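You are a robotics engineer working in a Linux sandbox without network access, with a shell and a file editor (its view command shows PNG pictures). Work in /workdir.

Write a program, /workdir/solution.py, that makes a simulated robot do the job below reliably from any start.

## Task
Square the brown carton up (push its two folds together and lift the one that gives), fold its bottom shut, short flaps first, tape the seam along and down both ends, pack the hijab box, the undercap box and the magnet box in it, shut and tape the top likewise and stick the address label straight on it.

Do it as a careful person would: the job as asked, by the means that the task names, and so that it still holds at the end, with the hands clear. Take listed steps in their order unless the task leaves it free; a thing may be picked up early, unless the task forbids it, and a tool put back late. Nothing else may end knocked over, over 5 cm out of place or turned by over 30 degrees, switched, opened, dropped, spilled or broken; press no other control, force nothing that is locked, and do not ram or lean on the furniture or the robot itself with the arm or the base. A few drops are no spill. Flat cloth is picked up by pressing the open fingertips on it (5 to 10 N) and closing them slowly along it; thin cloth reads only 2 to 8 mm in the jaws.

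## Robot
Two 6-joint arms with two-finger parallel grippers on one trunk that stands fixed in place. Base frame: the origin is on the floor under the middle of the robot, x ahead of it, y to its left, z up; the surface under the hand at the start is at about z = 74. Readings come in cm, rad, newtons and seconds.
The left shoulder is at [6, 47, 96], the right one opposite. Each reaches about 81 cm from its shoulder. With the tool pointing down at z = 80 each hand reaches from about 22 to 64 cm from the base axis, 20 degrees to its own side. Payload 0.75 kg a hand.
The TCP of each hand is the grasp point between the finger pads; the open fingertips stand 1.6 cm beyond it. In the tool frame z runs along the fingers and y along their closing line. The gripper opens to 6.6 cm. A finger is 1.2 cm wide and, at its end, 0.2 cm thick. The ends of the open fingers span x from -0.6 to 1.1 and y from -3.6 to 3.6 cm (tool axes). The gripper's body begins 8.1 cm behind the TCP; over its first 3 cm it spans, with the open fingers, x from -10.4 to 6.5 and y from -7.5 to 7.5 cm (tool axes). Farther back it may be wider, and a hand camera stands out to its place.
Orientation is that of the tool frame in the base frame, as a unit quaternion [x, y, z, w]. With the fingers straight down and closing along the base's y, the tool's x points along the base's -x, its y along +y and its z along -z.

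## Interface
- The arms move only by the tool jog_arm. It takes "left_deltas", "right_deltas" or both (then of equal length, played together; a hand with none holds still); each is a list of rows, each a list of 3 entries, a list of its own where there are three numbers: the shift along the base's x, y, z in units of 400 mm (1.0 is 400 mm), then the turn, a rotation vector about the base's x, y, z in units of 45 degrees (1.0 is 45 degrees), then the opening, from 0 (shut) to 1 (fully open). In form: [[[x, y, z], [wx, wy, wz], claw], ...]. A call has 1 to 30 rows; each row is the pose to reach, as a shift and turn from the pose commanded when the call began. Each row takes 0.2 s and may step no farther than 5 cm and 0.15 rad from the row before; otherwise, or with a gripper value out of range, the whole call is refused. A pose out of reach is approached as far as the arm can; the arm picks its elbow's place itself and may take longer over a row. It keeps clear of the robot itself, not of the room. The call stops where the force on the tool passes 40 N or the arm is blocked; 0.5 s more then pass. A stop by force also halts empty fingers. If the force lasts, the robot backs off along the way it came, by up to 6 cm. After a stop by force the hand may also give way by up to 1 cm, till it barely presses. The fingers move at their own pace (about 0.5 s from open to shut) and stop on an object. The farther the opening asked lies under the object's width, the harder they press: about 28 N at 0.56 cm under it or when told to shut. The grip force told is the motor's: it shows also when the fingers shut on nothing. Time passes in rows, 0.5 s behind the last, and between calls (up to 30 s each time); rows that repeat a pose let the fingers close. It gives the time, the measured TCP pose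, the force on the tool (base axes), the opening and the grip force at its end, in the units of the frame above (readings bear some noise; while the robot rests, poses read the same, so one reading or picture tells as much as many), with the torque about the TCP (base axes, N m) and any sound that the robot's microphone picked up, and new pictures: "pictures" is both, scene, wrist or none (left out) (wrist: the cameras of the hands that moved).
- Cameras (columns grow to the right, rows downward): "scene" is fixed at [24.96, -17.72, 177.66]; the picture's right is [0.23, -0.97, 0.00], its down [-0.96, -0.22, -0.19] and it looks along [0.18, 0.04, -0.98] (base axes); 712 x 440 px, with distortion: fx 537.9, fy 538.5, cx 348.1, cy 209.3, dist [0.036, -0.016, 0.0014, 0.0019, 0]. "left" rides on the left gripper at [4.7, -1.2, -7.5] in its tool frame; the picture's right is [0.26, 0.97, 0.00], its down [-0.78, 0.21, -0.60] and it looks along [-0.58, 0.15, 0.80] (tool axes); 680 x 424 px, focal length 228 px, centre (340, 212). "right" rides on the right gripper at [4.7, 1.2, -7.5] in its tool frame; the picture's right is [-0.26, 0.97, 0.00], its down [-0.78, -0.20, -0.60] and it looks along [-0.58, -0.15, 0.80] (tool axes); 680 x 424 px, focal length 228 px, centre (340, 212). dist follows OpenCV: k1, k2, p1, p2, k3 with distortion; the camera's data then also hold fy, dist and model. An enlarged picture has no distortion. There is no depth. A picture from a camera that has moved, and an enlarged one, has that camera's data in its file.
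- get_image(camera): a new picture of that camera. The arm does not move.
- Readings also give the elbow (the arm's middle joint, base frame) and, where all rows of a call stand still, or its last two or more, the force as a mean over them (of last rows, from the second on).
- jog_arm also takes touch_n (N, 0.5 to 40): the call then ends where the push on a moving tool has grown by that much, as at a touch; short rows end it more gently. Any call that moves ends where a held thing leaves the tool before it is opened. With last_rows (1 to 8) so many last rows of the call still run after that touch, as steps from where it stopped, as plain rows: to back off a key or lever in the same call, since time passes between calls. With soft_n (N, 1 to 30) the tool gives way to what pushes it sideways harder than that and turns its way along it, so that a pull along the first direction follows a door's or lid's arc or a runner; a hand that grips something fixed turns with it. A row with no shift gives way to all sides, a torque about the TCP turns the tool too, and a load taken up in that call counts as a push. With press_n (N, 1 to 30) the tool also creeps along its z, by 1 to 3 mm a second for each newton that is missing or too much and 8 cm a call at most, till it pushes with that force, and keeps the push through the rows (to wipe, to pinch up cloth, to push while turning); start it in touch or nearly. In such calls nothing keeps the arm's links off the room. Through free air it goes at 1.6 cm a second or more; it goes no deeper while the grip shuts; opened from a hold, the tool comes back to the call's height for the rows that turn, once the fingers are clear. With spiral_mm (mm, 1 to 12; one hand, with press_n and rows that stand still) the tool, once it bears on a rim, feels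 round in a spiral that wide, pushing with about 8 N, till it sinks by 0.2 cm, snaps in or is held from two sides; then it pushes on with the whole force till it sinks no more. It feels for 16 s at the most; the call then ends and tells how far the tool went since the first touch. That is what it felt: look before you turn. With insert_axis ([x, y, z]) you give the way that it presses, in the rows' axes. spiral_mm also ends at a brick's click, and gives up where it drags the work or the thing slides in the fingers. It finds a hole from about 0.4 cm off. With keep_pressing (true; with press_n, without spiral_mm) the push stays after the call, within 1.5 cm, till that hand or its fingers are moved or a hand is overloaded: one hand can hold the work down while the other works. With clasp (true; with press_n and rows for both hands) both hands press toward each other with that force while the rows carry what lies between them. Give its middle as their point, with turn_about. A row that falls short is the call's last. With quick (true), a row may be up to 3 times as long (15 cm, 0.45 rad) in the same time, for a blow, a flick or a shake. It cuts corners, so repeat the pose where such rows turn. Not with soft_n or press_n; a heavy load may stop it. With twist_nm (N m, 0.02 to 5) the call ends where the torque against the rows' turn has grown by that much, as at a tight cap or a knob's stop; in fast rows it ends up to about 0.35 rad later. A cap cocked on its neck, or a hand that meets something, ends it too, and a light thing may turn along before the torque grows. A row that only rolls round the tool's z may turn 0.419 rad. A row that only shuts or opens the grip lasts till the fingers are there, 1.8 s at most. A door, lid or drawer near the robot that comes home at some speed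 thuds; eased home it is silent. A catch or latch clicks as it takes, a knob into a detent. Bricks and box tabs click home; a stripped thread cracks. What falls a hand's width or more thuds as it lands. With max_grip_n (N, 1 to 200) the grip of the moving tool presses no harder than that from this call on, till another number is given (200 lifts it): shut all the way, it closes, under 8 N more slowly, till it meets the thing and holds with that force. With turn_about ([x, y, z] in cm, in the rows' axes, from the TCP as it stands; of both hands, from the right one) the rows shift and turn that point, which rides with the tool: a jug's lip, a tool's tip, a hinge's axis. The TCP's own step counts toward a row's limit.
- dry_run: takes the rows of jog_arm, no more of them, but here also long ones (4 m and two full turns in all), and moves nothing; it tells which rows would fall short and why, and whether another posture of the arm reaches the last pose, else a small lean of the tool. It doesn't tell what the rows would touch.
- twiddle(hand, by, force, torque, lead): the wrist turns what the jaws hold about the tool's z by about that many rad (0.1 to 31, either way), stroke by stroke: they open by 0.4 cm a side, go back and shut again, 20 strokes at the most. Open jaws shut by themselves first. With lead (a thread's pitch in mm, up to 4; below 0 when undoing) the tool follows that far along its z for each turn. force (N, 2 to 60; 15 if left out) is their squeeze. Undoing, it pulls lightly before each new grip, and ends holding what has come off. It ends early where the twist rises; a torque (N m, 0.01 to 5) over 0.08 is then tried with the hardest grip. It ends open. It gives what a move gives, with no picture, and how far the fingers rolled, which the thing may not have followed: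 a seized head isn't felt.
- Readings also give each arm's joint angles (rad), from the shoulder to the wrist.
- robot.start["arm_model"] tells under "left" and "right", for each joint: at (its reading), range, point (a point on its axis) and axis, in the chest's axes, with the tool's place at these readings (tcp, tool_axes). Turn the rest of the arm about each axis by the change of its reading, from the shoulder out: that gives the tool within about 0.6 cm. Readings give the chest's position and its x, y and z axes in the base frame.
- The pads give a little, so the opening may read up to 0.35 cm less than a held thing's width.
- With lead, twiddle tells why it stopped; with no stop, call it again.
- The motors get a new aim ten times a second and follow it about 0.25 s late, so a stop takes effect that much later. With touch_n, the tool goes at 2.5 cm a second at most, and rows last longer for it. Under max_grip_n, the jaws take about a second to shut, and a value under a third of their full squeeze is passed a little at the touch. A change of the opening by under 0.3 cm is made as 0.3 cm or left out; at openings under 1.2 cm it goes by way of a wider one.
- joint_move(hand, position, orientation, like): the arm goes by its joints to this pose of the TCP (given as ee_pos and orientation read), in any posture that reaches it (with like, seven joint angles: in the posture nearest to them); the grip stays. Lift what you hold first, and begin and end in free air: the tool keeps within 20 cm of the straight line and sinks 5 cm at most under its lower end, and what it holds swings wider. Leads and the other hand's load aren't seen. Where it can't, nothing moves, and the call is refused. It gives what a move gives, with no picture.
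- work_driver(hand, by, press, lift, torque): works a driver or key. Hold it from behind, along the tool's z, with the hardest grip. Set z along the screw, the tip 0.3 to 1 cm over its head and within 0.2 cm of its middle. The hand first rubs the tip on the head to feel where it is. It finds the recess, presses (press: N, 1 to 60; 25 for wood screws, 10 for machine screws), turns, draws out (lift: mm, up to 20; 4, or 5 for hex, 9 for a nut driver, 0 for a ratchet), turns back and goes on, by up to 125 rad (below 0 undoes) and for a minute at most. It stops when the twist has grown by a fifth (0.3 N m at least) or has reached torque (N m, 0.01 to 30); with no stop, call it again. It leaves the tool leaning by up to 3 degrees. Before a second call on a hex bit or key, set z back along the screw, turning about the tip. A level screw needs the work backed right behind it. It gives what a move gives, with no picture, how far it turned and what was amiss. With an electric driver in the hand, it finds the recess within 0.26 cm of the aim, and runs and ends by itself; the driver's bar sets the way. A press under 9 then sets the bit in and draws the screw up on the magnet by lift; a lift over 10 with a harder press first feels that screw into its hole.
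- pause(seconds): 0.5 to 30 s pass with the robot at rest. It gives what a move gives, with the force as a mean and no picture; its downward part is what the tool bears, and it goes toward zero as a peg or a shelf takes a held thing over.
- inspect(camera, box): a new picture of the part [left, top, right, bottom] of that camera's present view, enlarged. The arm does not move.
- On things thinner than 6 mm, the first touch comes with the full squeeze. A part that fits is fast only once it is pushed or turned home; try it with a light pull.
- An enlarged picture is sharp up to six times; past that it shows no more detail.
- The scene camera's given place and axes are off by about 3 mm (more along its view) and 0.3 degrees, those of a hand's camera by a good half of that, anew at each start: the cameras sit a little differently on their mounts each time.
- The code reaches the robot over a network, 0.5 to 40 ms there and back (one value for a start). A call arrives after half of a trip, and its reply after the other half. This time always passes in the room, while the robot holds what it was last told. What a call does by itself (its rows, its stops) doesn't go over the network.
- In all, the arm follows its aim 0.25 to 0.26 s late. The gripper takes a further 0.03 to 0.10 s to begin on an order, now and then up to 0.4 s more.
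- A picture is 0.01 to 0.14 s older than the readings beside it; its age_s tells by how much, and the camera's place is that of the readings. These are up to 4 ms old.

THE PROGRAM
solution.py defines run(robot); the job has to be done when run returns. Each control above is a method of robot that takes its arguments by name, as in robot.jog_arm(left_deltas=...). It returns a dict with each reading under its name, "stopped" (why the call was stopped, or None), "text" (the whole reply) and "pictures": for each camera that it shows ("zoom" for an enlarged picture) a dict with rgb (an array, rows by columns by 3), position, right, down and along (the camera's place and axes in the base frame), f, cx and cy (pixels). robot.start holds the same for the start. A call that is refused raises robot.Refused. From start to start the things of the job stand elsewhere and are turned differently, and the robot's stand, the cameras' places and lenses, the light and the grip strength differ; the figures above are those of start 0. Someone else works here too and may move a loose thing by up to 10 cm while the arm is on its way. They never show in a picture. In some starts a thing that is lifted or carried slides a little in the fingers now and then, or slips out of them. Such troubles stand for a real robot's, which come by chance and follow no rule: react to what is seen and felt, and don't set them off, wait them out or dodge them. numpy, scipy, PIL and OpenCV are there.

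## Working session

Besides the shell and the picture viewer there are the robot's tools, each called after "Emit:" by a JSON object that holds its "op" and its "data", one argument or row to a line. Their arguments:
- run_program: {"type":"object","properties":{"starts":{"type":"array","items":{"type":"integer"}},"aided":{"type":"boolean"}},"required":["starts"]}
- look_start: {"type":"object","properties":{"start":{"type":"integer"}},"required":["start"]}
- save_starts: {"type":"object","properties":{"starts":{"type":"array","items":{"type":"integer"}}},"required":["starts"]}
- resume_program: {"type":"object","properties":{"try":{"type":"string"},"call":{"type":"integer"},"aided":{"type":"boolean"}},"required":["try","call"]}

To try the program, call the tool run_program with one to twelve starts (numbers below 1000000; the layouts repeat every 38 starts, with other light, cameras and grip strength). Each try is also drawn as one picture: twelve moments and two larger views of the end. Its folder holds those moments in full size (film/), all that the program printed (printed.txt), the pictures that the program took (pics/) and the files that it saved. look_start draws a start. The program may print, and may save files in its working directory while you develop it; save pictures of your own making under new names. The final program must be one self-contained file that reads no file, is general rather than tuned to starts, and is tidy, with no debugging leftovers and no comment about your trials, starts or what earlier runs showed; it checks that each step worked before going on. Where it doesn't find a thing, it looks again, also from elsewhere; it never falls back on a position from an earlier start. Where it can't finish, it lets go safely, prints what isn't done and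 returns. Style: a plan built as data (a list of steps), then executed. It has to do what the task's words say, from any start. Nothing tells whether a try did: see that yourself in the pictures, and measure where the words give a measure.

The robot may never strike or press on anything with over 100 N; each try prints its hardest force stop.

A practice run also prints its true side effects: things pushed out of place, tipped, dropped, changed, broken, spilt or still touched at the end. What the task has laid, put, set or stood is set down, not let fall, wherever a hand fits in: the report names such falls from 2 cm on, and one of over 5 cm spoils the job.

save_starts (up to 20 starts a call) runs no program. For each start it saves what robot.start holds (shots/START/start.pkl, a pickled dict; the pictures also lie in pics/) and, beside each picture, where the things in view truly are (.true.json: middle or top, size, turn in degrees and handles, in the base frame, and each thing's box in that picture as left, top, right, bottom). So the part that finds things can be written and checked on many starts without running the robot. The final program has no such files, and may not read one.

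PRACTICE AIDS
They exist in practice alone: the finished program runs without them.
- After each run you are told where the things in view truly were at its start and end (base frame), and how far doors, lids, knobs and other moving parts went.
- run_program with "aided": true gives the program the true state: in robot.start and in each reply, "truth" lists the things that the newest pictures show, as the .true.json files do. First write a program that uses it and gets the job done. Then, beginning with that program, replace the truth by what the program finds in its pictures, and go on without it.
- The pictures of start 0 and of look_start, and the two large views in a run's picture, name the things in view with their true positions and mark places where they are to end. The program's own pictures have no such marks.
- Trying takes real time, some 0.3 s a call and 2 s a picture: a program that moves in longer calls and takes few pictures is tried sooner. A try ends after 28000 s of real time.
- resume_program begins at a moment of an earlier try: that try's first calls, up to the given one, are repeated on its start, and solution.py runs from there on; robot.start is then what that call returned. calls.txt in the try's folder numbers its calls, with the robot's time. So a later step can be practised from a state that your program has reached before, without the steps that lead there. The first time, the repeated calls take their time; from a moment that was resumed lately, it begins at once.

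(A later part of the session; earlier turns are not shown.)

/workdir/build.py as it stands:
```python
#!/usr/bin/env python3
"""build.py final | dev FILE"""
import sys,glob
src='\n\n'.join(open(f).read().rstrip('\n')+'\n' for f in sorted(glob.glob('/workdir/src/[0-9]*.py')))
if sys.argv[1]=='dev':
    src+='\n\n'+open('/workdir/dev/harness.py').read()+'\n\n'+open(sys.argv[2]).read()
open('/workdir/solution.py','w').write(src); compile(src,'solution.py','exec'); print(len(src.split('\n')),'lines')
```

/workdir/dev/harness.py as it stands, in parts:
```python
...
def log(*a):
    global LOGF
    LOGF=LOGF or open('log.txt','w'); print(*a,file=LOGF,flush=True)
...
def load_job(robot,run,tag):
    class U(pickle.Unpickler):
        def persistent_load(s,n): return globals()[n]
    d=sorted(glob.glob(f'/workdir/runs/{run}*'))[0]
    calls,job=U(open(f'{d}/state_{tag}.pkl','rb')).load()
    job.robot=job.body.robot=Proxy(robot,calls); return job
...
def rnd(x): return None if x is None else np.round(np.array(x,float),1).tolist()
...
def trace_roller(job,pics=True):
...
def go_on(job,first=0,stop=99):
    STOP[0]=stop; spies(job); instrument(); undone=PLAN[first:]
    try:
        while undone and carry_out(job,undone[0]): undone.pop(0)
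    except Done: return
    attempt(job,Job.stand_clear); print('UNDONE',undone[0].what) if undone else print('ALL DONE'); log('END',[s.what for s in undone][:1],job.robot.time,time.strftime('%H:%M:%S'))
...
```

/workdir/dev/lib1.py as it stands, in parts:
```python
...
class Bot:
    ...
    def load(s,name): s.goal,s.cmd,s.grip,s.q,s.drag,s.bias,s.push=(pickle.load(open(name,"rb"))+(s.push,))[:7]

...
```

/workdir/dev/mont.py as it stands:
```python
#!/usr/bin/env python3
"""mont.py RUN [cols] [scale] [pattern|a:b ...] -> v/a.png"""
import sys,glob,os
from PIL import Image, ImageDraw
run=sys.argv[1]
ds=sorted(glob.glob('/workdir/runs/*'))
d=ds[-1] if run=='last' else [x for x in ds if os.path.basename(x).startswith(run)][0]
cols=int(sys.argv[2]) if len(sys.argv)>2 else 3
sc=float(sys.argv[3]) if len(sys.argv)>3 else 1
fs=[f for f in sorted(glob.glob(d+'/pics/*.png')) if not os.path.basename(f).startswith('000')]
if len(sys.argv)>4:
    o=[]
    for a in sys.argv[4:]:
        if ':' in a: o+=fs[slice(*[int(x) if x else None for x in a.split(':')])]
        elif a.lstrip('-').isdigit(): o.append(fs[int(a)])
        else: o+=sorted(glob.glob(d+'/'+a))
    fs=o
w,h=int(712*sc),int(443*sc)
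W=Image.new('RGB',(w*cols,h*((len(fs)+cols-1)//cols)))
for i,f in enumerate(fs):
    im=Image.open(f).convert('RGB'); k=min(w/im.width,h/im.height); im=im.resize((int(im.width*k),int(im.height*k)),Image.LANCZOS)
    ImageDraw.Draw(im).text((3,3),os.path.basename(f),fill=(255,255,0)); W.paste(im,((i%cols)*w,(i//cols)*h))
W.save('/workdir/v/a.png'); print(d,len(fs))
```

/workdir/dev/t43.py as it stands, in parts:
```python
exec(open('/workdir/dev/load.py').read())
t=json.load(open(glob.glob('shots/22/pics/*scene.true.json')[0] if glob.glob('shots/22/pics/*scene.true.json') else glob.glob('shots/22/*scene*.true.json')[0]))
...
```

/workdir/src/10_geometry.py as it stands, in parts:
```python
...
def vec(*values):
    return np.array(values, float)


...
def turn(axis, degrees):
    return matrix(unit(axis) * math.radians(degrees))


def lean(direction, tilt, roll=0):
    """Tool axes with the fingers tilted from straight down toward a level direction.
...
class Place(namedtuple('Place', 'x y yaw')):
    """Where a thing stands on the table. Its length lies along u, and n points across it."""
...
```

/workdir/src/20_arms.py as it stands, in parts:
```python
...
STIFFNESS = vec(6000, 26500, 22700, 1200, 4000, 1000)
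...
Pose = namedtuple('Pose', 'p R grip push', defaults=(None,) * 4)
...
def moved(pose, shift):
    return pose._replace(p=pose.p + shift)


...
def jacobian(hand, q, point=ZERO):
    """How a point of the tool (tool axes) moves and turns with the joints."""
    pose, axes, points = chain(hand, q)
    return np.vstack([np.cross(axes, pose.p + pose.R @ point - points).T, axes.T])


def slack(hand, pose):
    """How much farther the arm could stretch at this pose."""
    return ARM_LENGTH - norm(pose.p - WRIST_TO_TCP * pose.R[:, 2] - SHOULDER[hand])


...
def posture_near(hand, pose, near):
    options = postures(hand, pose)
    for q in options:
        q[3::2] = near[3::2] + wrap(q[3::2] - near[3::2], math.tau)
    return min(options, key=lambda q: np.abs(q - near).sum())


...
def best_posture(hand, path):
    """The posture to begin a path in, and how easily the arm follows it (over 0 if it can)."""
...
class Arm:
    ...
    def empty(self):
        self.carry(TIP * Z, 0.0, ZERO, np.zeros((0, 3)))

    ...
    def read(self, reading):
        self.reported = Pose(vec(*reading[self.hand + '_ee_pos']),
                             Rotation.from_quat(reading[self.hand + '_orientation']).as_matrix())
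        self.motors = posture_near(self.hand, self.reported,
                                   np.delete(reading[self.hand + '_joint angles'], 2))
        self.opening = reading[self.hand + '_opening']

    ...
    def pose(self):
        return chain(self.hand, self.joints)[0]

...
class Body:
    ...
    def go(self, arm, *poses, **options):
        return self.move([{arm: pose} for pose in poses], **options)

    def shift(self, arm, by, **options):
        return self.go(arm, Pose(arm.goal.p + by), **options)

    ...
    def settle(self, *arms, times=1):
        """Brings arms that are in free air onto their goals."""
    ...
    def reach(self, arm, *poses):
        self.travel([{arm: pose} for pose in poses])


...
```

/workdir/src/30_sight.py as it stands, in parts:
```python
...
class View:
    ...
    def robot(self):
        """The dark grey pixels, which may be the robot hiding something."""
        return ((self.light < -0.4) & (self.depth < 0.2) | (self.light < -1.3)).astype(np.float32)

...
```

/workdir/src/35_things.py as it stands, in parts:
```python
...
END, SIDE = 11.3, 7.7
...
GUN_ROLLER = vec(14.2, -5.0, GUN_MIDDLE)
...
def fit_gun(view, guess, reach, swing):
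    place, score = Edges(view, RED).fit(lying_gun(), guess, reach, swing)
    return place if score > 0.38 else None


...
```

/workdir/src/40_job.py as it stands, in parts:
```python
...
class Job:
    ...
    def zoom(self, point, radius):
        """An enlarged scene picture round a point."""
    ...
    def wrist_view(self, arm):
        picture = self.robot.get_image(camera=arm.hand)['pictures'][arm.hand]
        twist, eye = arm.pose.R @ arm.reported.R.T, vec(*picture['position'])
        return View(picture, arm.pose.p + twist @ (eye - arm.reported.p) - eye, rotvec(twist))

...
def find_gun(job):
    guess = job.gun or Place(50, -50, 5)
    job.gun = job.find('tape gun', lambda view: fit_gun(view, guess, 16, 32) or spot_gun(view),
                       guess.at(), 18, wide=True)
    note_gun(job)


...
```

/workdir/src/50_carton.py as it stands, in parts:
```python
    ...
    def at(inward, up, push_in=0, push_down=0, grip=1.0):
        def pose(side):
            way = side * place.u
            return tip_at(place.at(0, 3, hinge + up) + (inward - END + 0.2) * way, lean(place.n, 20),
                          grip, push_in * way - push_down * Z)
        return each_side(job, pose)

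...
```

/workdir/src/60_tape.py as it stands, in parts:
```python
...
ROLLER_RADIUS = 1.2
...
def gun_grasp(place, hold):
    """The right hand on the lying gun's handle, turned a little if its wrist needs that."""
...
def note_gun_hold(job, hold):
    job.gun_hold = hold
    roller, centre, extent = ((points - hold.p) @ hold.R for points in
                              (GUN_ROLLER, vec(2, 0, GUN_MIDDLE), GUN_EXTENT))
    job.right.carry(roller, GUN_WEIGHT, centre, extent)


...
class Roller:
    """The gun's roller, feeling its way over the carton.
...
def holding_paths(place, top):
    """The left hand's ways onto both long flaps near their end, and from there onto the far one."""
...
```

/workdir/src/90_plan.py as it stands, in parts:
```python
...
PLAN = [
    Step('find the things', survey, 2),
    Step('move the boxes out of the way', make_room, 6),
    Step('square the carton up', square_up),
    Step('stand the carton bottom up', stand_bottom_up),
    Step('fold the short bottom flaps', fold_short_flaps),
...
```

```bash
cd /workdir; head -5 runs/131_start6/calls.txt | cut -c1-300; grep -h "gun hold\|droop" runs/131_start6/log.txt runs/122_start*/log.txt runs/129*/log.txt | cut -c1-160 | head -50; sed -n 120,200p dev/harness.py
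```

```text
1 3.1 s jog_arm
2 3.1 s get_image
3 6.0 s jog_arm
4 7.4 s joint_move
5 10.1 s jog_arm
   gun hold True [-0.6, 0.0, 0.1] -4.9 2.18
   gun_sits_well True TRUE droop -4 centre [0.3, 0.3, 2.7] handle [-8.9, -1.6, 3.3] 1.5s
   gun hold False [-0.6, 0.0, 0.1] -4.9 2.18
   gun_sits_well True TRUE droop -3 centre [0.8, -0.3, 2.4] handle [-8.5, -2.3, 3.0] 2.4s
   gun hold True [-0.6, 0.0, 0.2] 1.2 2.18
   gun_sits_well True TRUE droop 3 centre [0.2, 0.4, 3.0] handle [-9.1, -1.5, 2.5] 1.3s
   gun hold True [-0.5, 0.0, 0.2] -4.2 2.18
   gun_sits_well True TRUE droop -3 centre [0.3, 0.3, 2.7] handle [-9.0, -1.6, 3.1] 1.5s
   gun hold False [-0.5, 0.0, 0.2] -4.2 2.18
   gun_sits_well True TRUE droop -8 centre [0.8, -0.4, 2.1] handle [-8.5, -2.3, 3.4] 1.5s
   gun hold True [-0.8, 0.0, 0.1] -13.6 2.18
   gun_sits_well False TRUE droop -13 centre [0.6, 0.4, 1.9] handle [-8.5, -1.6, 4.1] 1.6s
   gun hold True [-0.6, 0.0, 0.1] -5.1 2.18
   gun_sits_well True TRUE droop -3 centre [0.4, 0.3, 2.6] handle [-9.0, -1.6, 3.2] 1.3s
   gun hold False [-0.6, 0.0, 0.1] -5.1 2.18
   gun_sits_well True TRUE droop -3 centre [0.8, -0.3, 2.3] handle [-8.5, -2.2, 2.8] 1.5s
   gun hold True [-0.8, 0.0, 0.2] -11.3 2.18
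   gun_sits_well False TRUE droop -11 centre [0.5, 0.4, 2.0] handle [-8.7, -1.5, 3.9] 1.5s
   gun hold True [-0.6, -0.0, -0.0] -5.5 2.18
   gun_sits_well True TRUE droop -4 centre [0.4, 0.3, 2.7] handle [-8.9, -1.6, 3.3] 1.2s
   gun hold False [-0.6, -0.0, -0.0] -5.5 2.18
   gun_sits_well True TRUE droop -4 centre [0.8, -0.4, 2.3] handle [-8.5, -2.3, 3.0] 1.5s
   gun hold True [-0.6, 0.0, 0.0] 0.7 2.18
   gun_sits_well True TRUE droop 2 centre [0.4, 0.4, 3.0] handle [-8.9, -1.5, 2.7] 1.5s
   gun hold True [0.2, 0.0, 0.0] -3.4 2.16
   gun hold False [0.2, 0.0, 0.0] -3.4 2.16
   gun hold False [0.2, 0.0, 0.0] -3.4 2.2
   gun hold True [0.2, 0.0, 0.7] 0.9 2.18
   gun hold True [0.0, 0.0, 0.7] 4.5 2.18
   gun hold True [-0.5, 0.0, 0.6] -5.1 2.18
   gun hold True [0.2, 0.0, 0.7] 0.9 2.18
   gun hold True [0.1, 0.0, 0.8] 4.1 2.18
   gun hold True [-0.2, 0.0, 0.7] -5.1 2.18
   gun hold False [0.0, 0.0, 0.0] 0.0 0.0
   gun hold True [0.2, 0.0, 0.1] -6.4 2.18
   gun hold True [-0.2, 0.0, 0.3] -13.5 2.18
   gun hold True [0.1, -0.0, -0.0] -23.5 2.18
   gun hold True [0.1, -0.0, -0.1] -1.2 2.18
   gun hold False [0.1, -0.0, -0.1] -1.2 2.18
   gun hold True [0.1, -0.0, -0.3] -8.7 2.18
   gun hold True [0.1, -0.0, -0.2] -8.6 2.18
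   gun hold False [0.1, -0.0, -0.2] -8.6 2.18
   gun hold True [0.0, -0.0, -0.4] -7.1 2.18
   gun hold True [-0.3, 0.0, 0.0] -10.7 2.16
   gun hold True [0.0, 0.0, 0.3] -1.9 2.16
   gun hold False [0.0, 0.0, 0.3] -1.9 2.16
   gun hold True [-0.2, 0.0, 0.1] -10.0 2.16
            t=f"TRUE {roller_true(job,P,s.top)}"
        log('   go',job.robot.calls,rnd(point),tilt,round(norm(push),1),'at',rnd(s.at()),'lead',rnd(s.lead),'pt',rnd(s.arm.point-(GUN_ROLLER-GUN_HANDLE)@planned_hold(s.job).R),'F',rnd(s.force()),'pry',round(s.pried()),t,job.body.heard)
        return r
    Roller.go=go
    si=Roller.sight
    def sight(s): p=s.arm.point; si(s); log("   sight",rnd(s.arm.point-p))
    Roller.sight=sight
def eye_at(job,arm,eye,target,px=None):
    best=max((best_posture(arm.hand,[p])[1],i,p) for i,top in enumerate((Z,X,-X,Y,-Y,-Z+0.01*X)) for p in [camera_pose(arm.hand,eye,target,top)._replace(grip=1)] if job.room.clearance(outer_points(p))>1.5 and outer_points(p)[:,2].min()>TABLE+1.5)
    log('eye',best[:2]); job.body.reach(arm,best[2]); job.body.go(arm,Pose())
    if px: wrist_zoom(job,arm,target,px)
    else: job.wrist_view(arm)
def show_tape(job):
    top=job.rim+.2; P=job.carton
    job.stand_clear(); job.zoom(P.at(0,0,top),10)
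    for arm,s in((job.left,-1),(job.right,1)):
        if not len(arm.extent): eye_at(job,arm,P.at(s*24,0,top+8),P.at(s*11.3,0,top-2),90)
    job.stand_clear()

def truth_box(job,box):
    t=next((t for t in job.robot.newest if t['name']==box.name),None)
    return t and (rnd(t['centre']),t['yaw'],t.get('tilt'))
def instrument():
    global attempt, carry_out
    att,co=attempt,carry_out
    def attempt(job,action):
        def logged(job):
            try: action(job)
            except Exception as e:
                log(f'XX call {job.robot.calls}',repr(e),' < '.join(f'{f.name}:{f.lineno}' for f in traceback.extract_tb(e.__traceback__)[:0:-1][:5])); raise
        return att(job,logged)
    def carry_out(job,step):
        i=[k for k,s in enumerate(PLAN) if s is step][0]; save_job(job,f's{i}'); log('>>',i,step.what,f'call {job.robot.calls} t={job.robot.time:.0f}',time.strftime('%H:%M:%S'))
        if i>=STOP[0]: raise Done
        return co(job,step)
    spy('look_closely',lambda r,job,box,place:f'{box.name} {rnd(r)} exp {rnd(place)} TRUE {truth_box(job,box)}')
    spy('hold_now',lambda r,job,box,hold:f'slid {rnd(r.p-hold.p)} {rnd(np.degrees(rotvec(r.R@hold.R.T)))} open {job.left.opening}')
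    def gun_true(r,job,*a):
        t=next((t for t in job.robot.newest if t['name']=='red tape gun'),None)
        if not t or not t.get('handles'): return f'{r} no truth'
        p=job.right.pose; pl=planned_hold(job); c,h=(pl.R@((vec(*q)-p.p)@p.R)+pl.p for q in (t['centre'],t['handles'][0])); d=c-h
        return f'{r} TRUE droop {round(math.degrees(math.atan2(d[2],d[0])))} centre {rnd(c)} handle {rnd(h)}'
    spy('gun_sits_well',gun_true)
STOP=[99]
def go_on(job,first=0,stop=99):
    STOP[0]=stop; spies(job); instrument(); undone=PLAN[first:]
    try:
        while undone and carry_out(job,undone[0]): undone.pop(0)
    except Done: return
    attempt(job,Job.stand_clear); print('UNDONE',undone[0].what) if undone else print('ALL DONE'); log('END',[s.what for s in undone][:1],job.robot.time,time.strftime('%H:%M:%S'))
def gun_in_hand(job,pic=False):
    job.robot.get_image(camera='scene'); t=next((t for t in job.robot.newest if t['name']=='red tape gun'),None)
    if pic or not t: job.robot.get_image(camera='right'); t=t or next((t for t in job.robot.newest if t['name']=='red tape gun'),None)
    p=job.right.pose
    if not t or not t.get('handles'): log('   gun not seen',job.right.opening); return
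    c=(vec(*t['centre'])-p.p)@p.R; h=(vec(*t['handles'][0])-p.p)@p.R; d=c-h
    log('   gun',job.robot.calls,'centre',rnd(c),'handle',rnd(h),'droop',round(math.degrees(math.atan2(d[2],abs(d[0])))),'open',job.right.opening,'tilt',t['tilt'])
```

```bash
cd /workdir; python dev/mont.py 134_start7 3 0.6 'pics/2[5-8]*right.png'; grep -l "gripper_force" -r runs/*/log.txt runs/*/printed.txt | head; ls shots | tr '\n' ' '
```

```text
/workdir/runs/134_start7 8
runs/109_start2/log.txt
runs/004_start33/printed.txt
0 1 10 11 12 13 14 15 16 17 18 19 2 20 21 22 23 24 25 26 27 28 29 3 30 31 32 33 34 35 36 37 4 5 6 7 8 9 
```

```bash
cd /workdir; cat dev/r5.py; cat gl; cat > dev/r5.py <<'E'
def run(robot):
    job=load_job(robot,'122_start1','s6'); trace_roller(job,True)
    global planned_hold
    planned_hold=lambda job: Pose(vec(-3.2,-1.8,2.3),lean(X,4,180))
    si=Roller.sight
    def sight(s):
        arm=s.arm
        log('force before',job.robot.pause(seconds=0.5)['right_gripper_force'])
        job.body.go(arm,Pose(),hold=5,max_grip_n=20)
        log('force after',job.robot.pause(seconds=0.5)['right_gripper_force'],arm.opening); s.handle=arm.opening
        si(s)
    Roller.sight=sight
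    pb=put_gun_back
    def back(job): job.body.go(job.right,Pose(),hold=5,max_grip_n=200); pb(job)
    globals()['put_gun_back']=back
    PLAN[6]=PLAN[6]._replace(tries=1); go_on(job,6,7)
E
python build.py dev dev/r5.py
```

```text
def run(robot):
    job=load_job(robot,'122_start1','s6'); trace_roller(job,True)
    PLAN[6]=PLAN[6]._replace(tries=1)
    go_on(job,6,7)
#!/bin/bash
# gl run from to : compact roller trace
./lg $1 200 | grep "^   go" | awk -v a=$2 -v b=$3 '$2>=a && $2<=b' | cut -c7-170 | sed 's/ pt \[[^]]*\]//; s/ lead \[[^]]*\]//; s/heard: //; s/pry 0//; s/-0\b\([] ]\)/0\1/g'
2873 lines
```

Emit:
{"op": "resume_program", "data": {
  "try": "122_start1",
  "call": 193,
  "aided": true
}}

```text
start 1: the program ran to its end; ended at 524 s after 118 calls; force stops 0; side effects: none; picture: runs/135_start1/film.png
truly, at the start (base frame, cm): brown carton middle [47.6, -5.5, 74.2], turned -75.0 degrees; hijab box middle [52.5, 12.8, 75.9], turned -165.0 degrees; brown carton inside top [43.3, -6.6, 81.8], turned -75.0 degrees; undercap box middle [57.2, 25.8, 75.7], turned -105.0 degrees; magnet box middle [37.5, 27.2, 75.3], turned -15.0 degrees; address label middle [69.2, 20.1, 81.5], turned -93.0 degrees; rung bracket middle [43.3, 40.5, 76.1], turned -90.0 degrees; rung bracket middle [49.1, 40.5, 76.1], turned -86.0 degrees; rung bracket middle [37.5, 40.5, 76.1], turned -94.0 degrees; rung bracket middle [54.9, 40.5, 76.1], turned -94.0 degrees; rung middle [51.5, 45.7, 75.9], turned 0.0 degrees; rung bracket middle [60.7, 40.5, 76.1], turned -90.0 degrees; brown carton left bottom flap middle [38.5, -4.3, 74.8], turned to 0.0 degrees (shut 90.0, open 0.0); brown carton front bottom flap middle [39.1, -7.8, 74.2], turned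 to 0.0 degrees (shut 90.0, open 0.0); rung middle [51.5, 50.5, 75.9], turned 0.0 degrees; brown carton back bottom flap middle [43.0, -22.3, 75.1], turned to 0.0 degrees (shut 90.0, open 0.0)
truly, at the end (base frame, cm): brown carton middle [32.0, -10.0, 86.6], turned -52.0 degrees; hijab box middle [49.5, 34.4, 75.9], turned -162.0 degrees; brown carton inside top [38.0, -5.3, 91.1], turned -52.0 degrees; undercap box middle [56.8, 28.7, 75.7], turned -163.0 degrees; magnet box middle [37.5, 27.2, 75.3], turned -15.0 degrees; address label middle [69.2, 20.1, 81.5], turned -93.0 degrees; rung bracket middle [37.5, 40.5, 76.1], turned -94.0 degrees; rung bracket middle [43.3, 40.5, 76.1], turned -90.0 degrees; rung bracket middle [49.1, 40.5, 76.1], turned -86.0 degrees; brown carton left wall middle [31.2, 3.6, 86.6], turned to 90.5 degrees (shut 90.0, open 0.0); red tape gun middle [52.3, -41.0, 76.9], turned -4.0 degrees; brown carton left bottom flap middle [33.5, 0.6, 90.8], turned to 98.1 degrees (shut 90.0, open 0.0); rung middle [51.5, 45.7, 75.9], turned 0.0 degrees; rung bracket middle [54.9, 40.5, 76.1], turned -94.0 degrees; rung middle [51.5, 50.5, 75.9], turned 0.0 degrees; rung rest middle [51.5, 50.5, 75.0], turned -90.0 degrees
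truly, parts that move: brown carton left bottom flap turns from 90 (shut) to 0 (open) degrees: 0 at the start, 0 to 105.1 on the way, 98.1 at the end; brown carton front bottom flap turns from 90 (shut) to 0 (open) degrees: 0 at the start, 0 to 91 on the way, 90.7 at the end; brown carton back bottom flap turns from 90 (shut) to 0 (open) degrees: 0 at the start, 0 to 91.2 on the way, 90.8 at the end; brown carton right bottom flap turns from 90 (shut) to 0 (open) degrees: 91.6 at the start, 91.6 to 101.8 on the way, 96.3 at the end; brown carton right wall turns from 90 (shut) to 0 (open) degrees: 90.6 at the start, 90.5 to 90.6 on the way, 90.5 at the end; brown carton left wall turns from 90 (shut) to 0 (open) degrees: 90.6 at the start, 90.5 to 90.6 on the way, 90.5 at the end; brown carton right top flap turns from 90 (shut) to 0 (open) degrees: 0 at the start, 0 to 0 on the way, 0 at the end; brown carton front top flap turns from 90 (shut) to 0 (open) degrees: -0.8 at the start, -1.4 to 0.8 on the way, -0.8 at the end
Trying to tape the bottom: the tape does not cover the seam and both ends.
UNDONE tape the bottom
```

```bash
cd /workdir; grep -v "^   go" runs/135_start1/log.txt | cut -c1-200; ./gl 135 0 999
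```

```text
== saved s6 call 193 t=387
>> 6 tape the bottom call 193 t=387 08:07:08
   fit_standing_carton ([38.0, -5.1, -52.3], (50, 90, 50, 90, 0)) TRUE [37.9, -5.5, -53.0] {'fbf': 53, 'rbf': 92, 'rw': 91, 'bbf': 53, 'lw': 91, 'lbf': 92} (86.6, 90) 3.0s
   gun hold True [-0.1, 0.0, 0.1] -3.9 2.16
   gun_sits_well True TRUE droop -1 centre [0.5, 0.0, 2.9] handle [-8.9, -1.7, 3.1] 1.7s
   confirm [1.1, 0.2, 0.0] -2 0.53 0.53
   gun hold False [-0.1, 0.0, 0.1] -3.9 2.16
   gun_sits_well True TRUE droop -2 centre [0.8, -0.4, 2.8] handle [-8.5, -2.3, 3.1] 1.6s
force before 30.2
force after 18.0 2.2
   sight score 0.9 [-1.1, -0.8, 0.0] 1.3
   sight [0.7, 0.9, -0.7]
   !! call 247  heard: rip
   !! call 253  heard: rip
   !! call 255  heard: rip
   !! call 257  heard: rip
   !! call 259  heard: rip
   !! call 283  heard: snap
   gun hold True [-0.6, -0.0, -0.1] -23.8 2.2
   gun_sits_well False TRUE droop -22 centre [1.2, 0.0, 1.3] handle [-7.4, -1.7, 4.8] 1.9s
   fit_standing_carton ([38.1, -5.0, -52.3], (90, 90, 90, 90, 0)) TRUE [37.9, -5.4, -52.0] {'rbf': 96, 'fbf': 91, 'rw': 90, 'bbf': 91, 'ftf': -1, 'lw': 90, 'rtf': 0} (86.6, 90) 1.2s
   tape ['###############.......', '###############.......']
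XX call 310 Trouble('the tape does not cover the seam and both ends') tape_seam:2136
END ['tape the bottom'] 523.7 08:09:09
220 [15.5 0 1] -32 0 at [15.7 0 1.1] F [0.2 1.3 0.6]  TRUE ([15 -0.2 0.7] -31 -1) 
226 [14.7 0 -5] -32 0 at [14.8 0 -5.1] F [0.1 1.3 0.4]  TRUE ([15.2 0.5 -5.3] -31 -1) 
228 [12.5 0 -5] -32 3.5 at [12 -0.1 -5.2] F [2.1 2.3 -0.4]  TRUE ([12.4 0.6 -5.5] -31 -1) 
230 [12.5 0 -5] -32 5.1 at [11.7 -0.1 -4.9] F [3.5 0.5 0.7] pry 4 TRUE ([12.6 0.8 -6.1] -27 -1) 
232 [12.5 0 -3.2] -32 5.1 at [11.7 0 -3.2] F [3.3 0.9 0] pry 6 TRUE ([12.6 1 -5] -25 -1) 
234 [12.5 0 -1.4] -32 5 at [11.8 0.2 -1.3] F [3.3 2.5 -0.6] pry 10 TRUE ([12.6 1.1 -3.4] -23 -1) 
236 [12.8 0 2.6] -28 0 at [13 -0.1 2.5] F [0.3 0.1 1.3]  TRUE ([10.8 2.3 1.7] -28 4) 
238 [8.3 0 2.6] 0 0 at [8.8 0.1 2.7] F [-0.1 0.9 1.7]  TRUE ([7.7 2.6 1.3] 2 5) 
240 [8.3 0 2.6] 0 0 at [8.6 0.2 2.9] F [0.1 0.7 2.2]  TRUE ([7.6 2.6 1.4] 3 5) 
242 [8.3 0 1.2] 3 7.5 at [8.7 0.2 2.6] F [0.2 0.9 9.7]  TRUE ([7.6 2.6 1.2] 5 6) 
244 [8.3 0 1.2] 3 8.6 at [8.5 -0.5 2.1] F [0.4 0.4 8]  TRUE ([7.4 2.5 1.2] 5 7) 
246 [5.5 0 1.2] 3 11.3 at [6.5 -0.2 1.3] F [1.5 0.5 6.8]  TRUE ([5.8 1.6 1.1] 8 2) 
248 [2.8 0 1.2] 3 12.8 at [3.1 0 1.2] F [1.1 2.1 7.8]  TRUE ([2.4 1.4 1] 7 0) rip
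254 [0 0 1.2] 3 12.8 at [-0.1 -0.1 1.2] F [1.2 1.1 6.5]  TRUE ([-0.8 1.1 1.1] 7 0) rip
256 [-3 0 1.2] 3 12.8 at [-3.1 0 1.2] F [1.3 0.7 7.2]  TRUE ([-3.8 1 1.1] 6 -1) rip
258 [-6.1 0 1.2] 3 12.8 at [-6.1 0.1 1.2] F [1.1 1.3 6.9]  TRUE ([-6.7 0.9 1.1] 6 -1) rip
260 [-9.1 0 1.2] 3 12.8 at [-9.2 0 1.2] F [0.8 1.6 7.8]  TRUE ([-9.5 0.6 1] 6 -2) rip
262 [-10.1 0 2.8] 10 0 at [-9.1 0.2 2.8] F [0 0.2 2.4]  TRUE ([-9.6 1.1 2.6] 14 0) 
264 [-13.3 0 2] 50 0 at [-12.7 0.6 3.1] F [-1.4 2.3 1.4]  TRUE ([-13 1.4 2.4] 54 1) 
266 [-13.4 0 -2.1] 56 0 at [-13 0.7 -0.9] F [-1.1 1.8 1.3]  TRUE ([-13.1 1.4 -1.5] 61 1) 
268 [-13.4 0 -2.1] 56 0 at [-13.2 0.2 -1.8] F [-0.9 1.8 1.3]  TRUE ([-13.4 0.9 -2.5] 61 1) 
270 [-12.5 0 -2.1] 56 3.8 at [-11 0.2 -2.4] F [-3.5 1.6 1.3] pry 6 TRUE ([-12.7 0.9 -4.7] 55 0) 
272 [-12.5 0 -2.1] 56 3.7 at [-11.3 0 -2.3] F [-3.7 1.2 1.5] pry 10 TRUE ([-12.7 0.6 -4.9] 54 0) 
274 [-12.5 0 -3.3] 54 3.4 at [-11.4 -0.1 -3.5] F [-3.4 1 1.6] pry 10 TRUE ([-12.6 0.6 -6.4] 50 1) 
276 [-12.5 0 -4.2] 46 3.4 at [-11.4 -0.1 -4] F [-3.5 0 2.8] pry 12 TRUE ([-12.7 0.6 -7.1] 41 1) 
278 [-12.5 0 -4.8] 39 3.4 at [-12.6 -0.3 -4.3] F [-5 -1.6 5.3] pry 12 TRUE ([-13.7 0 -7.2] 34 1) 
280 [-12.5 0 -5.4] 33 3.4 at [-13.1 -0.3 -4.6] F [-5.1 -4 7.8] pry 12 TRUE ([-14.5 -0.4 -7.3] 29 1) 
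282 [-12.5 0 -6] 28 3.4 at [-13.5 -0.1 -5.3] F [-4.9 -5.8 9.8] pry 12 TRUE ([-15.8 -0.2 -7.9] 24 1) 
284 [-12.5 0 -6] 28 3.4 at [-13.1 0.2 -5.6] F [-4.9 -4.3 8.6] pry 12 TRUE ([-16.2 0.1 -8.2] 23 1) snap
286 [-15 0 -6] 28 0 at [-14.8 -0.1 -7.6] F [-1.1 -0.4 3.8] pry 12 TRUE ([-17.6 0.6 -10] 22 1) 
```

```bash
cd /workdir; cat src/50_carton.py | sed -n 1,140p; cat dev/load.py | head -30
```

```text
# --------------------------------------------------------------------------------------------
# Making up the carton
# --------------------------------------------------------------------------------------------

SQUARE_ANGLES = range(60, 121, 3)
MOVABLE = ['carton'] + [box.name for box in BOXES]
FOLD_GRIP = 0.6
OUTER_FINGER, INNER_FINGER = (vec(0, side * FOLD_GRIP * OPENING / 2, TIP) for side in (-1, 1))


def each_side(job, pose):
    """A waypoint for both hands: pose is given 1 for the left hand and -1 for the right."""
    return {job.left: pose(1), job.right: pose(-1)}


def lifted(waypoint, height):
    return {arm: moved(pose, height * Z) for arm, pose in waypoint.items()}


def note_carton(job, place, height):
    job.carton = place
    half = SIDE - FLAP * sin_cos(min(job.flaps.near, job.flaps.far, 0))[0] if job.rim else TUBE
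    job.room.blocks['carton'] = Block(place, 2 * END, 2 * half, height)


def find_lying_carton(job):
    place, angle = job.find('squared carton', lambda view: fit_lying_carton(
        view, job.carton, 8, SQUARE_ANGLES), job.carton.at(up=8), 19)
    note_carton(job, place.shifted(WIDTH / 2 * sin_cos(angle)[1]), WIDTH + 0.5)
    return angle


def find_carton(job, expected=None):
    """Finds the standing carton and how its flaps stand."""
    def fit(view):
        fits = (fit_standing_carton(view, job.rim, job.carton, expected or job.flaps, reach) for reach in (11, 22))
        return next(filter(None, fits), None)

    place, job.flaps = job.find('carton', fit, job.carton.at(up=job.rim - 3), 18)
    note_carton(job, place, job.rim + FLAP * max(sin_cos(angle)[1] for angle in job.flaps[:4]))


def confirm_carton(job):
    """Makes sure that nobody has moved the squared carton while the hands were on their way."""
    faces = standing_carton(job.rim, job.flaps) if job.rim else lying_carton(90)
    edges = Edges(job.look()).without_robot()
    seen, score = edges.fit(faces, job.carton, 10, 20)
    here = edges.fit(faces, job.carton, 0.8, 2)[1]
    log('   confirm', rnd(job.carton.local(seen.at())), round(seen.yaw - job.carton.yaw), round(score, 2), round(here, 2))
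    if not seen.near(job.carton, 1.5, 4) and score > 1.15 * here:
        raise Trouble('the carton is no longer where it was')


def squaring_poses(job, place):
    """The left fingers as a stop at one fold, and the outer right finger behind the other."""
    lifter = lean(-place.u, 20, 90)
    behind = place.at(LENGTH / 2 + WIDTH + 1.2, -1)
    return {job.left: tip_at(place.at(-LENGTH / 2 - 1, -1), lean(place.u, 36, -90), 0),
            job.right: Pose(behind - lifter @ OUTER_FINGER, lifter, FOLD_GRIP)}


# Where both hands hold the carton's ends: how high and how far across, how far they are rolled
# about its length, and how far each is tilted about the line through its fingertips.
# The fingertips bear the carton's weight only at tilts up to about 15 degrees.
Hold = namedtuple('Hold', 'up across roll tilts')
LYING_HOLD, STOOD_UP_HOLD = Hold(10.2, -2, 0, (10, 10)), Hold(TUBE + 2, 2.5, 90, (8, -8))
FLIP_HOLD, FLIPPED_HOLD = Hold(11, 0, 188, (-11, -11)), Hold(6.85, 0, 8, (11, 11))
SHIFTING_HOLD = Hold(14.5, 0, 90, (10, -12))


def clasp(job, place, hold, gap=0.0, squeeze=0.0):
    """Both hands with their fingertips on the carton's ends."""
    def pose(side):
        way = side * place.u
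        R = turn(-place.u, hold.roll) @ lean(way, 90 - hold.tilts[side < 0])
        return tip_at(place.at(0, hold.across, hold.up) - (END + 0.05 + gap) * way, R, 0.6, squeeze * way)

    return each_side(job, pose)


def cradle(job, place, gap=0.0, squeeze=0.0):
    """Both hands with their open fingers astride two opposite corners of the upright carton."""
    def pose(side):
        way, corner = side * unit(place.u - place.n), place.at(-side * END, side * SIDE, 7)
        return tip_at(corner + (1.9 - gap) * way, lean(way, 50), 0.7, squeeze * unit(place.at(up=7) - corner))

    return each_side(job, pose)


def flat_points(place):
    along = (-LENGTH / 2, LENGTH / 2 + WIDTH)
    return place.world(grid(along, (-TUBE, TUBE), 1, 1.5).reshape(-1, 3))


def hands_points(waypoints):
    return np.vstack([outer_points(pose) for waypoint in waypoints for pose in waypoint.values()])


def squaring_points(job, place):
    """The low points that the carton and the hands take up while it is squared and picked up."""
    hands = [squaring_poses(job, place)] + [clasp(job, place, LYING_HOLD, gap) for gap in (0, 2)]
    leaning = np.vstack([grid((-LENGTH / 2 - up,) * 2, (-TUBE, TUBE), up, 1.5)[0] for up in range(9)])
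    return np.vstack([flat_points(place), hands_points(hands), place.world(leaning)])


def squaring_place(job):
    places = [Place(max(40.0, job.room.edge + 9), y, -90) for y in range(-17, -5)]
    return max(places, key=lambda place: (
        min(2.0, job.room.clearance(squaring_points(job, place), MOVABLE)),
        -abs(place.y - min(job.carton.y, -13))))


def floor_points(place):
    return place.world(grid((-END - 1.5, END + 1.5), (-SIDE - 1.5, SIDE + 1.5), 1, 1.5).reshape(-1, 3))


def bottom_up_place(upright):
    """The place for work on the bottom that goes with a place for work on the upright carton."""
    return Place(upright.x, min(upright.y, -6), -52)


def working_place(job):
    return job.standing if job.rim == UPRIGHT else bottom_up_place(job.standing)


def standing_points(job, place):
    """The low points that the standing carton takes up, and the hands that shift it."""
    return np.vstack([floor_points(place), floor_points(bottom_up_place(place)),
                      hands_points([cradle(job, place, 2)])])


def flipping_points(job, place):
    """The low points that the carton and the hands take up while it is turned over."""
    hands = [clasp(job, place, hold, gap) for hold in (FLIP_HOLD, FLIPPED_HOLD) for gap in (0, 2)]
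    return np.vstack([floor_points(place), hands_points(hands)])


def roomiest(job, places, points, enough):
    """Those of the places whose points keep that clear of the fixed things, or come nearest to it."""
    room = [min(enough, job.room.clearance(points(job, place), MOVABLE)) for place in places]
import glob,pickle,json,sys
import numpy as np
np.set_printoptions(precision=2, suppress=True, linewidth=160)
for _f in sorted(glob.glob('/workdir/src/[0-9]*.py')): exec(compile(open(_f).read(),_f,'exec'))
from PIL import Image
sys.path.insert(0,'/workdir/dev')
from layouts import get,things
def start(s): return pickle.load(open(f'/workdir/shots/{s}/start.pkl','rb'))
def pic(f):
    c=json.load(open(f[:-4]+'.json')); c['rgb']=np.array(Image.open(f).convert('RGB')); return c
def draw(im,view,faces,place,col=(0,255,255),k=1):
    p,_=outline(faces,place.local(view.eye),300)
    for u,v in view.project(place.world(p))*k:
        if 0<=u<im.shape[1]-1 and 0<=v<im.shape[0]-1: im[int(v+.5),int(u+.5)]=col
def sheet(ims,cols,size=None,f='/workdir/v/a.png'):
    size=size or ims[0].shape[1::-1]; ims=[cv2.resize(i if i.ndim==3 else np.dstack([i]*3),size,interpolation=cv2.INTER_AREA) for i in ims]
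    ims+=[0*ims[0]]*(-len(ims)%cols); Image.fromarray(np.vstack([np.hstack(ims[i:i+cols]) for i in range(0,len(ims),cols)])).save(f)
def log(*a): print(*a)
def tucked():
    o={}
    for d in sorted(glob.glob('/workdir/runs/06[79]*')+glob.glob('/workdir/runs/070*')):
        o[int(d.split('start')[1])]=sorted(glob.glob(d+'/pics/*scene.png'))[1]
    return o
def ortho(v,pts): return np.dstack([v.sample(v.rgb[...,k].astype(np.float32),pts) for k in range(3)]).astype(np.uint8)[::-1,::-1]
```

```bash
cd /workdir; sed -n 140,175p src/50_carton.py; cat > dev/t66.py <<'E'
exec(open('/workdir/dev/load.py').read())
out=END+ROLLER_RADIUS
PATH=((-32,out+4,8),(-32,out,-5),(3,8,1.2),(3,-9,1.2),(56,-out,1.2),(56,-out,-2),(32,-out,-5))
def poses(place,top,e):
    hold=Pose(vec(-3.4,-1.8,2.6),lean(X,e,180)); point=(GUN_ROLLER-hold.p)@hold.R
    r=[]
    for tilt,a,up in PATH:
        R=turn(place.n,-tilt)@np.column_stack([-Z,place.u,-place.n])@hold.R
        r.append(Pose(place.at(a,0,top+up)-R@point,R,0))
    return r,point
for e in (4,25,35,49):
  for place in (Place(38,-6,-52),Place(38,-12,-45),Place(38,-16,-45),Place(38,-16,-30),Place(40,-16,-60),Place(38,-10,-30),Place(40,-20,-75)):
    s=''
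    for top in (17.85,10.65):
        P,point=poses(place,top,e); q,ease=best_posture('right',P)
        Q=list(itertools.accumulate(P,lambda q,p:posture_near('right',p,q),initial=q))[1:]
        g=lambda q,d:float(((d@jacobian('right',q,point)[:3])**2/STIFFNESS).sum())
        s+=f" | ease {ease:5.2f} slack {min(slack('right',p) for p in P):4.1f} bend {[round(Q[i][4],1) for i in (1,2,5)]} give u {g(Q[1],place.u):.2f} {g(Q[5],place.u):.2f} z {g(Q[2],Z):.2f} n {g(Q[2],place.n):.2f} L {best_posture('left',holding_paths(place,top))[1]:.2f}"
    print(e,tuple(place),s.replace('np.float64',''))
E
python dev/t66.py
```

```text
    room = [min(enough, job.room.clearance(points(job, place), MOVABLE)) for place in places]
    return [place for place, clearance in zip(places, room) if clearance > max(room) - 0.3]


def standing_places(job):
    """Places where both arms can work on the upright carton, the best first."""
    return roomiest(job, [Place(max(x, job.room.edge + 7), y, yaw)
                          for x, y, yaw in ((37, -4, -49), (37, -6, -50), (36, -8, -51))], standing_points, 0)


def flipping_places(job):
    """Places where both arms can turn the carton over and then shift it, the best first."""
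    places = [Place(max(x, job.room.edge + 8), y, -73)
              for x, y in ((41, -10), (39, -13), (37, -16), (42, -7), (42, -4))]
    return roomiest(job, [place for place in places if slack('left', cradle(job, place)[job.left]) > 4],
                    flipping_points, 1.5)


def sliding_poses(job, place, up=1.1, push=0):
    """Both hands with their fingertips on the flat carton, near its two ends."""
    return {job.left: tip_at(place.at(-6, 0, up), lean(place.u, 36, -90), 0, -push * Z),
            job.right: tip_at(place.at(17, 0, up), lean(-place.u, 15), 0, -push * Z)}


def next_slide(job, start, goal):
    """The hands' poses for a slide, and its end. The right hand alone brings it within reach."""
    def both_reach(place):
        pose = sliding_poses(job, place)[job.left]
        return slack('left', pose) > 6 and job.room.clearance(outer_points(pose), MOVABLE) > 1

    def right_only(place, up=1.1, push=0):
        return {job.right: sliding_poses(job, place.shifted(WIDTH / 2 - 17), up, push)[job.right]}

    if both_reach(start):
        return partial(sliding_poses, job), goal
    ways = [start.toward(goal, share)._replace(yaw=start.yaw) for share in np.linspace(0, 1, 9)]
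4 (38, -6, -52)  | ease  0.25 slack  9.8 bend [(-0.9), (-0.4), (-1.0)] give u 0.65 0.68 z 0.29 n 0.14 L 0.10 | ease  0.37 slack 10.7 bend [(-1.1), (-0.7), (-1.1)] give u 0.71 0.69 z 0.27 n 0.17 L 0.31
4 (38, -12, -45)  | ease  0.26 slack 17.7 bend [(-1.0), (-0.5), (-1.0)] give u 0.64 0.63 z 0.29 n 0.14 L 0.20 | ease  0.53 slack 20.2 bend [(-1.1), (-0.7), (-1.1)] give u 0.69 0.66 z 0.27 n 0.18 L 0.24
4 (38, -16, -45)  | ease  0.25 slack 17.6 bend [(-1.0), (-0.6), (-1.0)] give u 0.62 0.59 z 0.28 n 0.15 L 0.15 | ease  0.54 slack 20.1 bend [(-1.2), (-0.8), (-1.1)] give u 0.67 0.64 z 0.27 n 0.19 L 0.05
4 (38, -16, -30)  | ease  0.29 slack  9.7 bend [(-1.1), (-0.8), (-1.0)] give u 0.61 0.55 z 0.33 n 0.25 L 0.05 | ease  0.47 slack 11.8 bend [(-1.2), (-0.9), (-1.2)] give u 0.64 0.63 z 0.30 n 0.26 L -0.01
4 (40, -16, -60)  | ease  0.25 slack 15.2 bend [(-1.0), (-0.4), (-1.1)] give u 0.60 0.61 z 0.27 n 0.14 L -0.52 | ease  0.51 slack 16.2 bend [(-1.2), (-0.7), (-1.2)] give u 0.68 0.64 z 0.25 n 0.17 L -0.45
4 (38, -10, -30)  | ease  0.26 slack  9.4 bend [(-1.0), (-0.7), (-0.9)] give u 0.66 0.61 z 0.32 n 0.20 L 0.11 | ease  0.46 slack 11.5 bend [(-1.1), (-0.8), (-1.1)] give u 0.69 0.67 z 0.31 n 0.23 L 0.34
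4 (40, -20, -75)  | ease  0.35 slack 11.3 bend [(-1.0), (-0.5), (-1.2)] give u 0.52 0.55 z 0.24 n 0.15 L -1.39 | ease  0.37 slack 12.3 bend [(-1.3), (-0.8), (-1.3)] give u 0.66 0.58 z 0.23 n 0.18 L -1.33
25 (38, -6, -52)  | ease -0.04 slack  3.3 bend [(0.7), (-0.2), (-1.3)] give u 0.74 0.73 z 0.26 n 0.18 L 0.10 | ease -1.44 slack  4.6 bend [(-0.7), (0.1), (1.3)] give u 0.68 0.71 z 0.20 n 0.12 L 0.31
25 (38, -12, -45)  | ease  0.01 slack 11.4 bend [(0.9), (0.3), (-1.2)] give u 0.70 0.65 z 0.24 n 0.17 L 0.20 | ease -1.34 slack 14.6 bend [(-0.9), (-0.2), (1.2)] give u 0.67 0.65 z 0.21 n 0.13 L 0.24
25 (38, -16, -45)  | ease  0.02 slack 11.2 bend [(1.0), (0.4), (-1.2)] give u 0.65 0.61 z 0.23 n 0.18 L 0.15 | ease -1.35 slack 14.3 bend [(1.0), (0.3), (-1.2)] give u 0.64 0.61 z 0.21 n 0.16 L 0.05
25 (38, -16, -30)  | ease -0.00 slack  3.5 bend [(1.2), (0.7), (-1.0)] give u 0.64 0.57 z 0.29 n 0.35 L 0.05 | ease -1.24 slack  6.2 bend [(1.1), (0.6), (-1.1)] give u 0.64 0.57 z 0.27 n 0.34 L -0.01
25 (40, -16, -60)  | ease  0.01 slack  8.5 bend [(0.8), (-0.2), (-1.3)] give u 0.64 0.62 z 0.26 n 0.22 L -0.52 | ease -0.11 slack 10.0 bend [(-0.8), (-0.1), (-1.3)] give u 0.61 0.62 z 0.24 n 0.24 L -0.45
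25 (38, -10, -30)  | ease -0.02 slack  3.3 bend [(1.1), (0.5), (1.0)] give u 0.73 0.65 z 0.28 n 0.27 L 0.11 | ease -1.20 slack  5.9 bend [(1.0), (0.5), (-1.0)] give u 0.71 0.64 z 0.26 n 0.25 L 0.34
25 (40, -20, -75)  | ease -1.67 slack  4.5 bend [(-0.7), (0.4), (1.5)] give u 0.55 0.54 z 0.20 n 0.14 L -1.39 | ease  0.01 slack  5.9 bend [(-0.8), (0.3), (1.4)] give u 0.52 0.55 z 0.17 n 0.14 L -1.33
35 (38, -6, -52)  | ease -0.36 slack -0.1 bend [(0.7), (0.5), (1.5)] give u 0.81 0.76 z 0.26 n 0.26 L 0.10 | ease -0.21 slack  1.4 bend [(0.7), (-0.3), (-1.4)] give u 0.75 0.73 z 0.24 n 0.25 L 0.31
35 (38, -12, -45)  | ease  0.29 slack  8.1 bend [(1.0), (0.5), (1.3)] give u 0.75 0.66 z 0.25 n 0.28 L 0.20 | ease  0.04 slack 11.4 bend [(0.9), (0.3), (1.3)] give u 0.71 0.65 z 0.22 n 0.25 L 0.24
35 (38, -16, -45)  | ease  0.29 slack  7.9 bend [(1.0), (0.5), (1.3)] give u 0.69 0.61 z 0.24 n 0.29 L 0.15 | ease  0.04 slack 11.2 bend [(1.0), (0.4), (1.2)] give u 0.67 0.60 z 0.21 n 0.24 L 0.05
35 (38, -16, -30)  | ease -0.31 slack  0.4 bend [(1.3), (0.8), (1.1)] give u 0.67 0.57 z 0.28 n 0.44 L 0.05 | ease -0.03 slack  3.2 bend [(1.2), (0.6), (-1.1)] give u 0.65 0.56 z 0.25 n 0.39 L -0.01
35 (40, -16, -60)  | ease  0.16 slack  5.1 bend [(0.8), (0.5), (1.5)] give u 0.70 0.62 z 0.24 n 0.26 L -0.52 | ease  0.04 slack  6.7 bend [(0.8), (0.2), (1.4)] give u 0.65 0.61 z 0.23 n 0.28 L -0.45
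35 (38, -10, -30)  | ease -0.34 slack  0.1 bend [(1.2), (0.7), (1.1)] give u 0.77 0.66 z 0.28 n 0.37 L 0.11 | ease -0.06 slack  2.9 bend [(1.1), (0.5), (1.1)] give u 0.74 0.64 z 0.25 n 0.32 L 0.34
35 (40, -20, -75)  | ease -0.23 slack  1.2 bend [(0.7), (-0.6), (-1.7)] give u 0.62 0.54 z 0.21 n 0.25 L -1.39 | ease -1.79 slack  2.7 bend [(-0.7), (0.4), (1.6)] give u 0.55 0.54 z 0.18 n 0.19 L -1.33
49 (38, -6, -52)  | ease -0.83 slack -4.8 bend [(0.9), (0.9), (1.8)] give u 0.90 0.71 z 0.22 n 0.32 L 0.10 | ease -0.67 slack -3.2 bend [(0.8), (0.6), (1.7)] give u 0.83 0.72 z 0.22 n 0.34 L 0.31
49 (38, -12, -45)  | ease -0.01 slack  3.4 bend [(1.2), (0.9), (1.5)] give u 0.82 0.67 z 0.22 n 0.35 L 0.20 | ease  0.32 slack  6.7 bend [(1.0), (0.6), (1.5)] give u 0.77 0.65 z 0.21 n 0.37 L 0.24
49 (38, -16, -45)  | ease -0.02 slack  3.3 bend [(1.2), (0.9), (1.5)] give u 0.75 0.61 z 0.21 n 0.38 L 0.15 | ease  0.32 slack  6.7 bend [(1.1), (0.6), (1.4)] give u 0.71 0.59 z 0.20 n 0.39 L 0.05
49 (38, -16, -30)  | ease -0.75 slack -4.0 bend [(1.5), (1.0), (1.3)] give u 0.71 0.58 z 0.23 n 0.57 L 0.05 | ease -0.45 slack -1.0 bend [(1.4), (0.8), (1.2)] give u 0.69 0.56 z 0.22 n 0.54 L -0.01
49 (40, -16, -60)  | ease -0.31 slack  0.4 bend [(1.0), (0.8), (1.7)] give u 0.77 0.63 z 0.20 n 0.32 L -0.52 | ease -0.14 slack  2.1 bend [(0.9), (0.6), (1.7)] give u 0.71 0.61 z 0.20 n 0.35 L -0.45
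49 (38, -10, -30)  | ease -0.79 slack -4.4 bend [(1.4), (1.0), (1.3)] give u 0.84 0.68 z 0.24 n 0.48 L 0.11 | ease -0.49 slack -1.4 bend [(1.3), (0.7), (1.2)] give u 0.80 0.65 z 0.23 n 0.47 L 0.34
49 (40, -20, -75)  | ease -0.68 slack -3.3 bend [(0.9), (0.9), (1.9)] give u 0.69 0.52 z 0.19 n 0.36 L -1.39 | ease -0.52 slack -1.7 bend [(0.8), (0.6), (1.9)] give u 0.62 0.52 z 0.18 n 0.35 L -1.33
```

```bash
cd /workdir; cp -r src src_bak7; cat > dev/r6.py <<'E'
def run(robot):
    job=load_job(robot,'131_start7','s6'); body,arm=job.body,job.right
    def truth():
        job.wrist_view(arm); return next(t for t in job.robot.newest if t['name']=='red tape gun')
    def show(tag):
        t=truth(); p=arm.pose; c,h=((vec(*q)-p.p)@p.R for q in (t['centre'],t['handles'][0])); d=c-h
        e=math.degrees(math.atan2(d[2],d[0])); R=lean(X,e,180); at=-R@c+vec(0,0,2.9)
        log('  ',tag,'e',round(e),'hold',rnd(at),'open',arm.opening,'tilt',t['tilt'],'lag',rnd(arm.goal.p-arm.pose.p))
    find_gun(job); first=True
    for along,up,grip,tilt in ((-3.4,2.6,12,20),(-3.4,2.0,12,20),(-3.4,2.0,200,20),(-3.4,2.0,8,20),(-3.4,2.3,12,7)):
        log(along,up,grip,tilt)
        hold=Pose(vec(along,-1.8,up),lean(X,7,180)); grasp=gun_grasp(job.gun,hold)
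        if first: body.reach(arm,moved(grasp,14*Z)._replace(grip=0.9),grasp); first=False
        body.go(arm,moved(grasp,7*Z)._replace(grip=0.9)); body.settle(arm)
        job.gun=fit_gun(job.wrist_view(arm),job.gun,4,12) or job.gun; grasp=gun_grasp(job.gun,hold); log('   gun',rnd(job.gun))
        body.go(arm,moved(grasp,4*Z)); body.go(arm,grasp,speed=1,may_stop=True)
        body.settle(arm)
        body.go(arm,Pose(grip=0),hold=9,max_grip_n=grip); show('shut')
        note_gun_hold(job,hold); u,n=job.gun.u,job.gun.n; toe=job.gun.at(16,-1.8)
        def arc(a): return Pose(toe+turn(n,a)@(grasp.p-toe),turn(n,-(tilt-7)*min(1,a/25))@grasp.R)
        for a in (15,30,45):
            body.go(arm,arc(a-7),arc(a),speed=1,hold=2,may_stop=True); show(f'arc {a}')
        body.shift(arm,4*Z,speed=1,hold=3); show('up')
        body.go(arm,Pose(),hold=4,max_grip_n=200); show('tight')
        if grip==8:
            job.robot.get_image(camera='scene'); job.zoom(arm.pose.p,15)
        body.go(arm,*map(arc,(45,37,30,22,15,7,0)),speed=1,may_stop=True); show('down')
        arm.empty(); body.go(arm,Pose(grip=0.9),hold=3); body.go(arm,moved(arm.goal,-7*arm.goal.R[:,2]))
E
python build.py dev dev/r6.py
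```

```text
2885 lines
```

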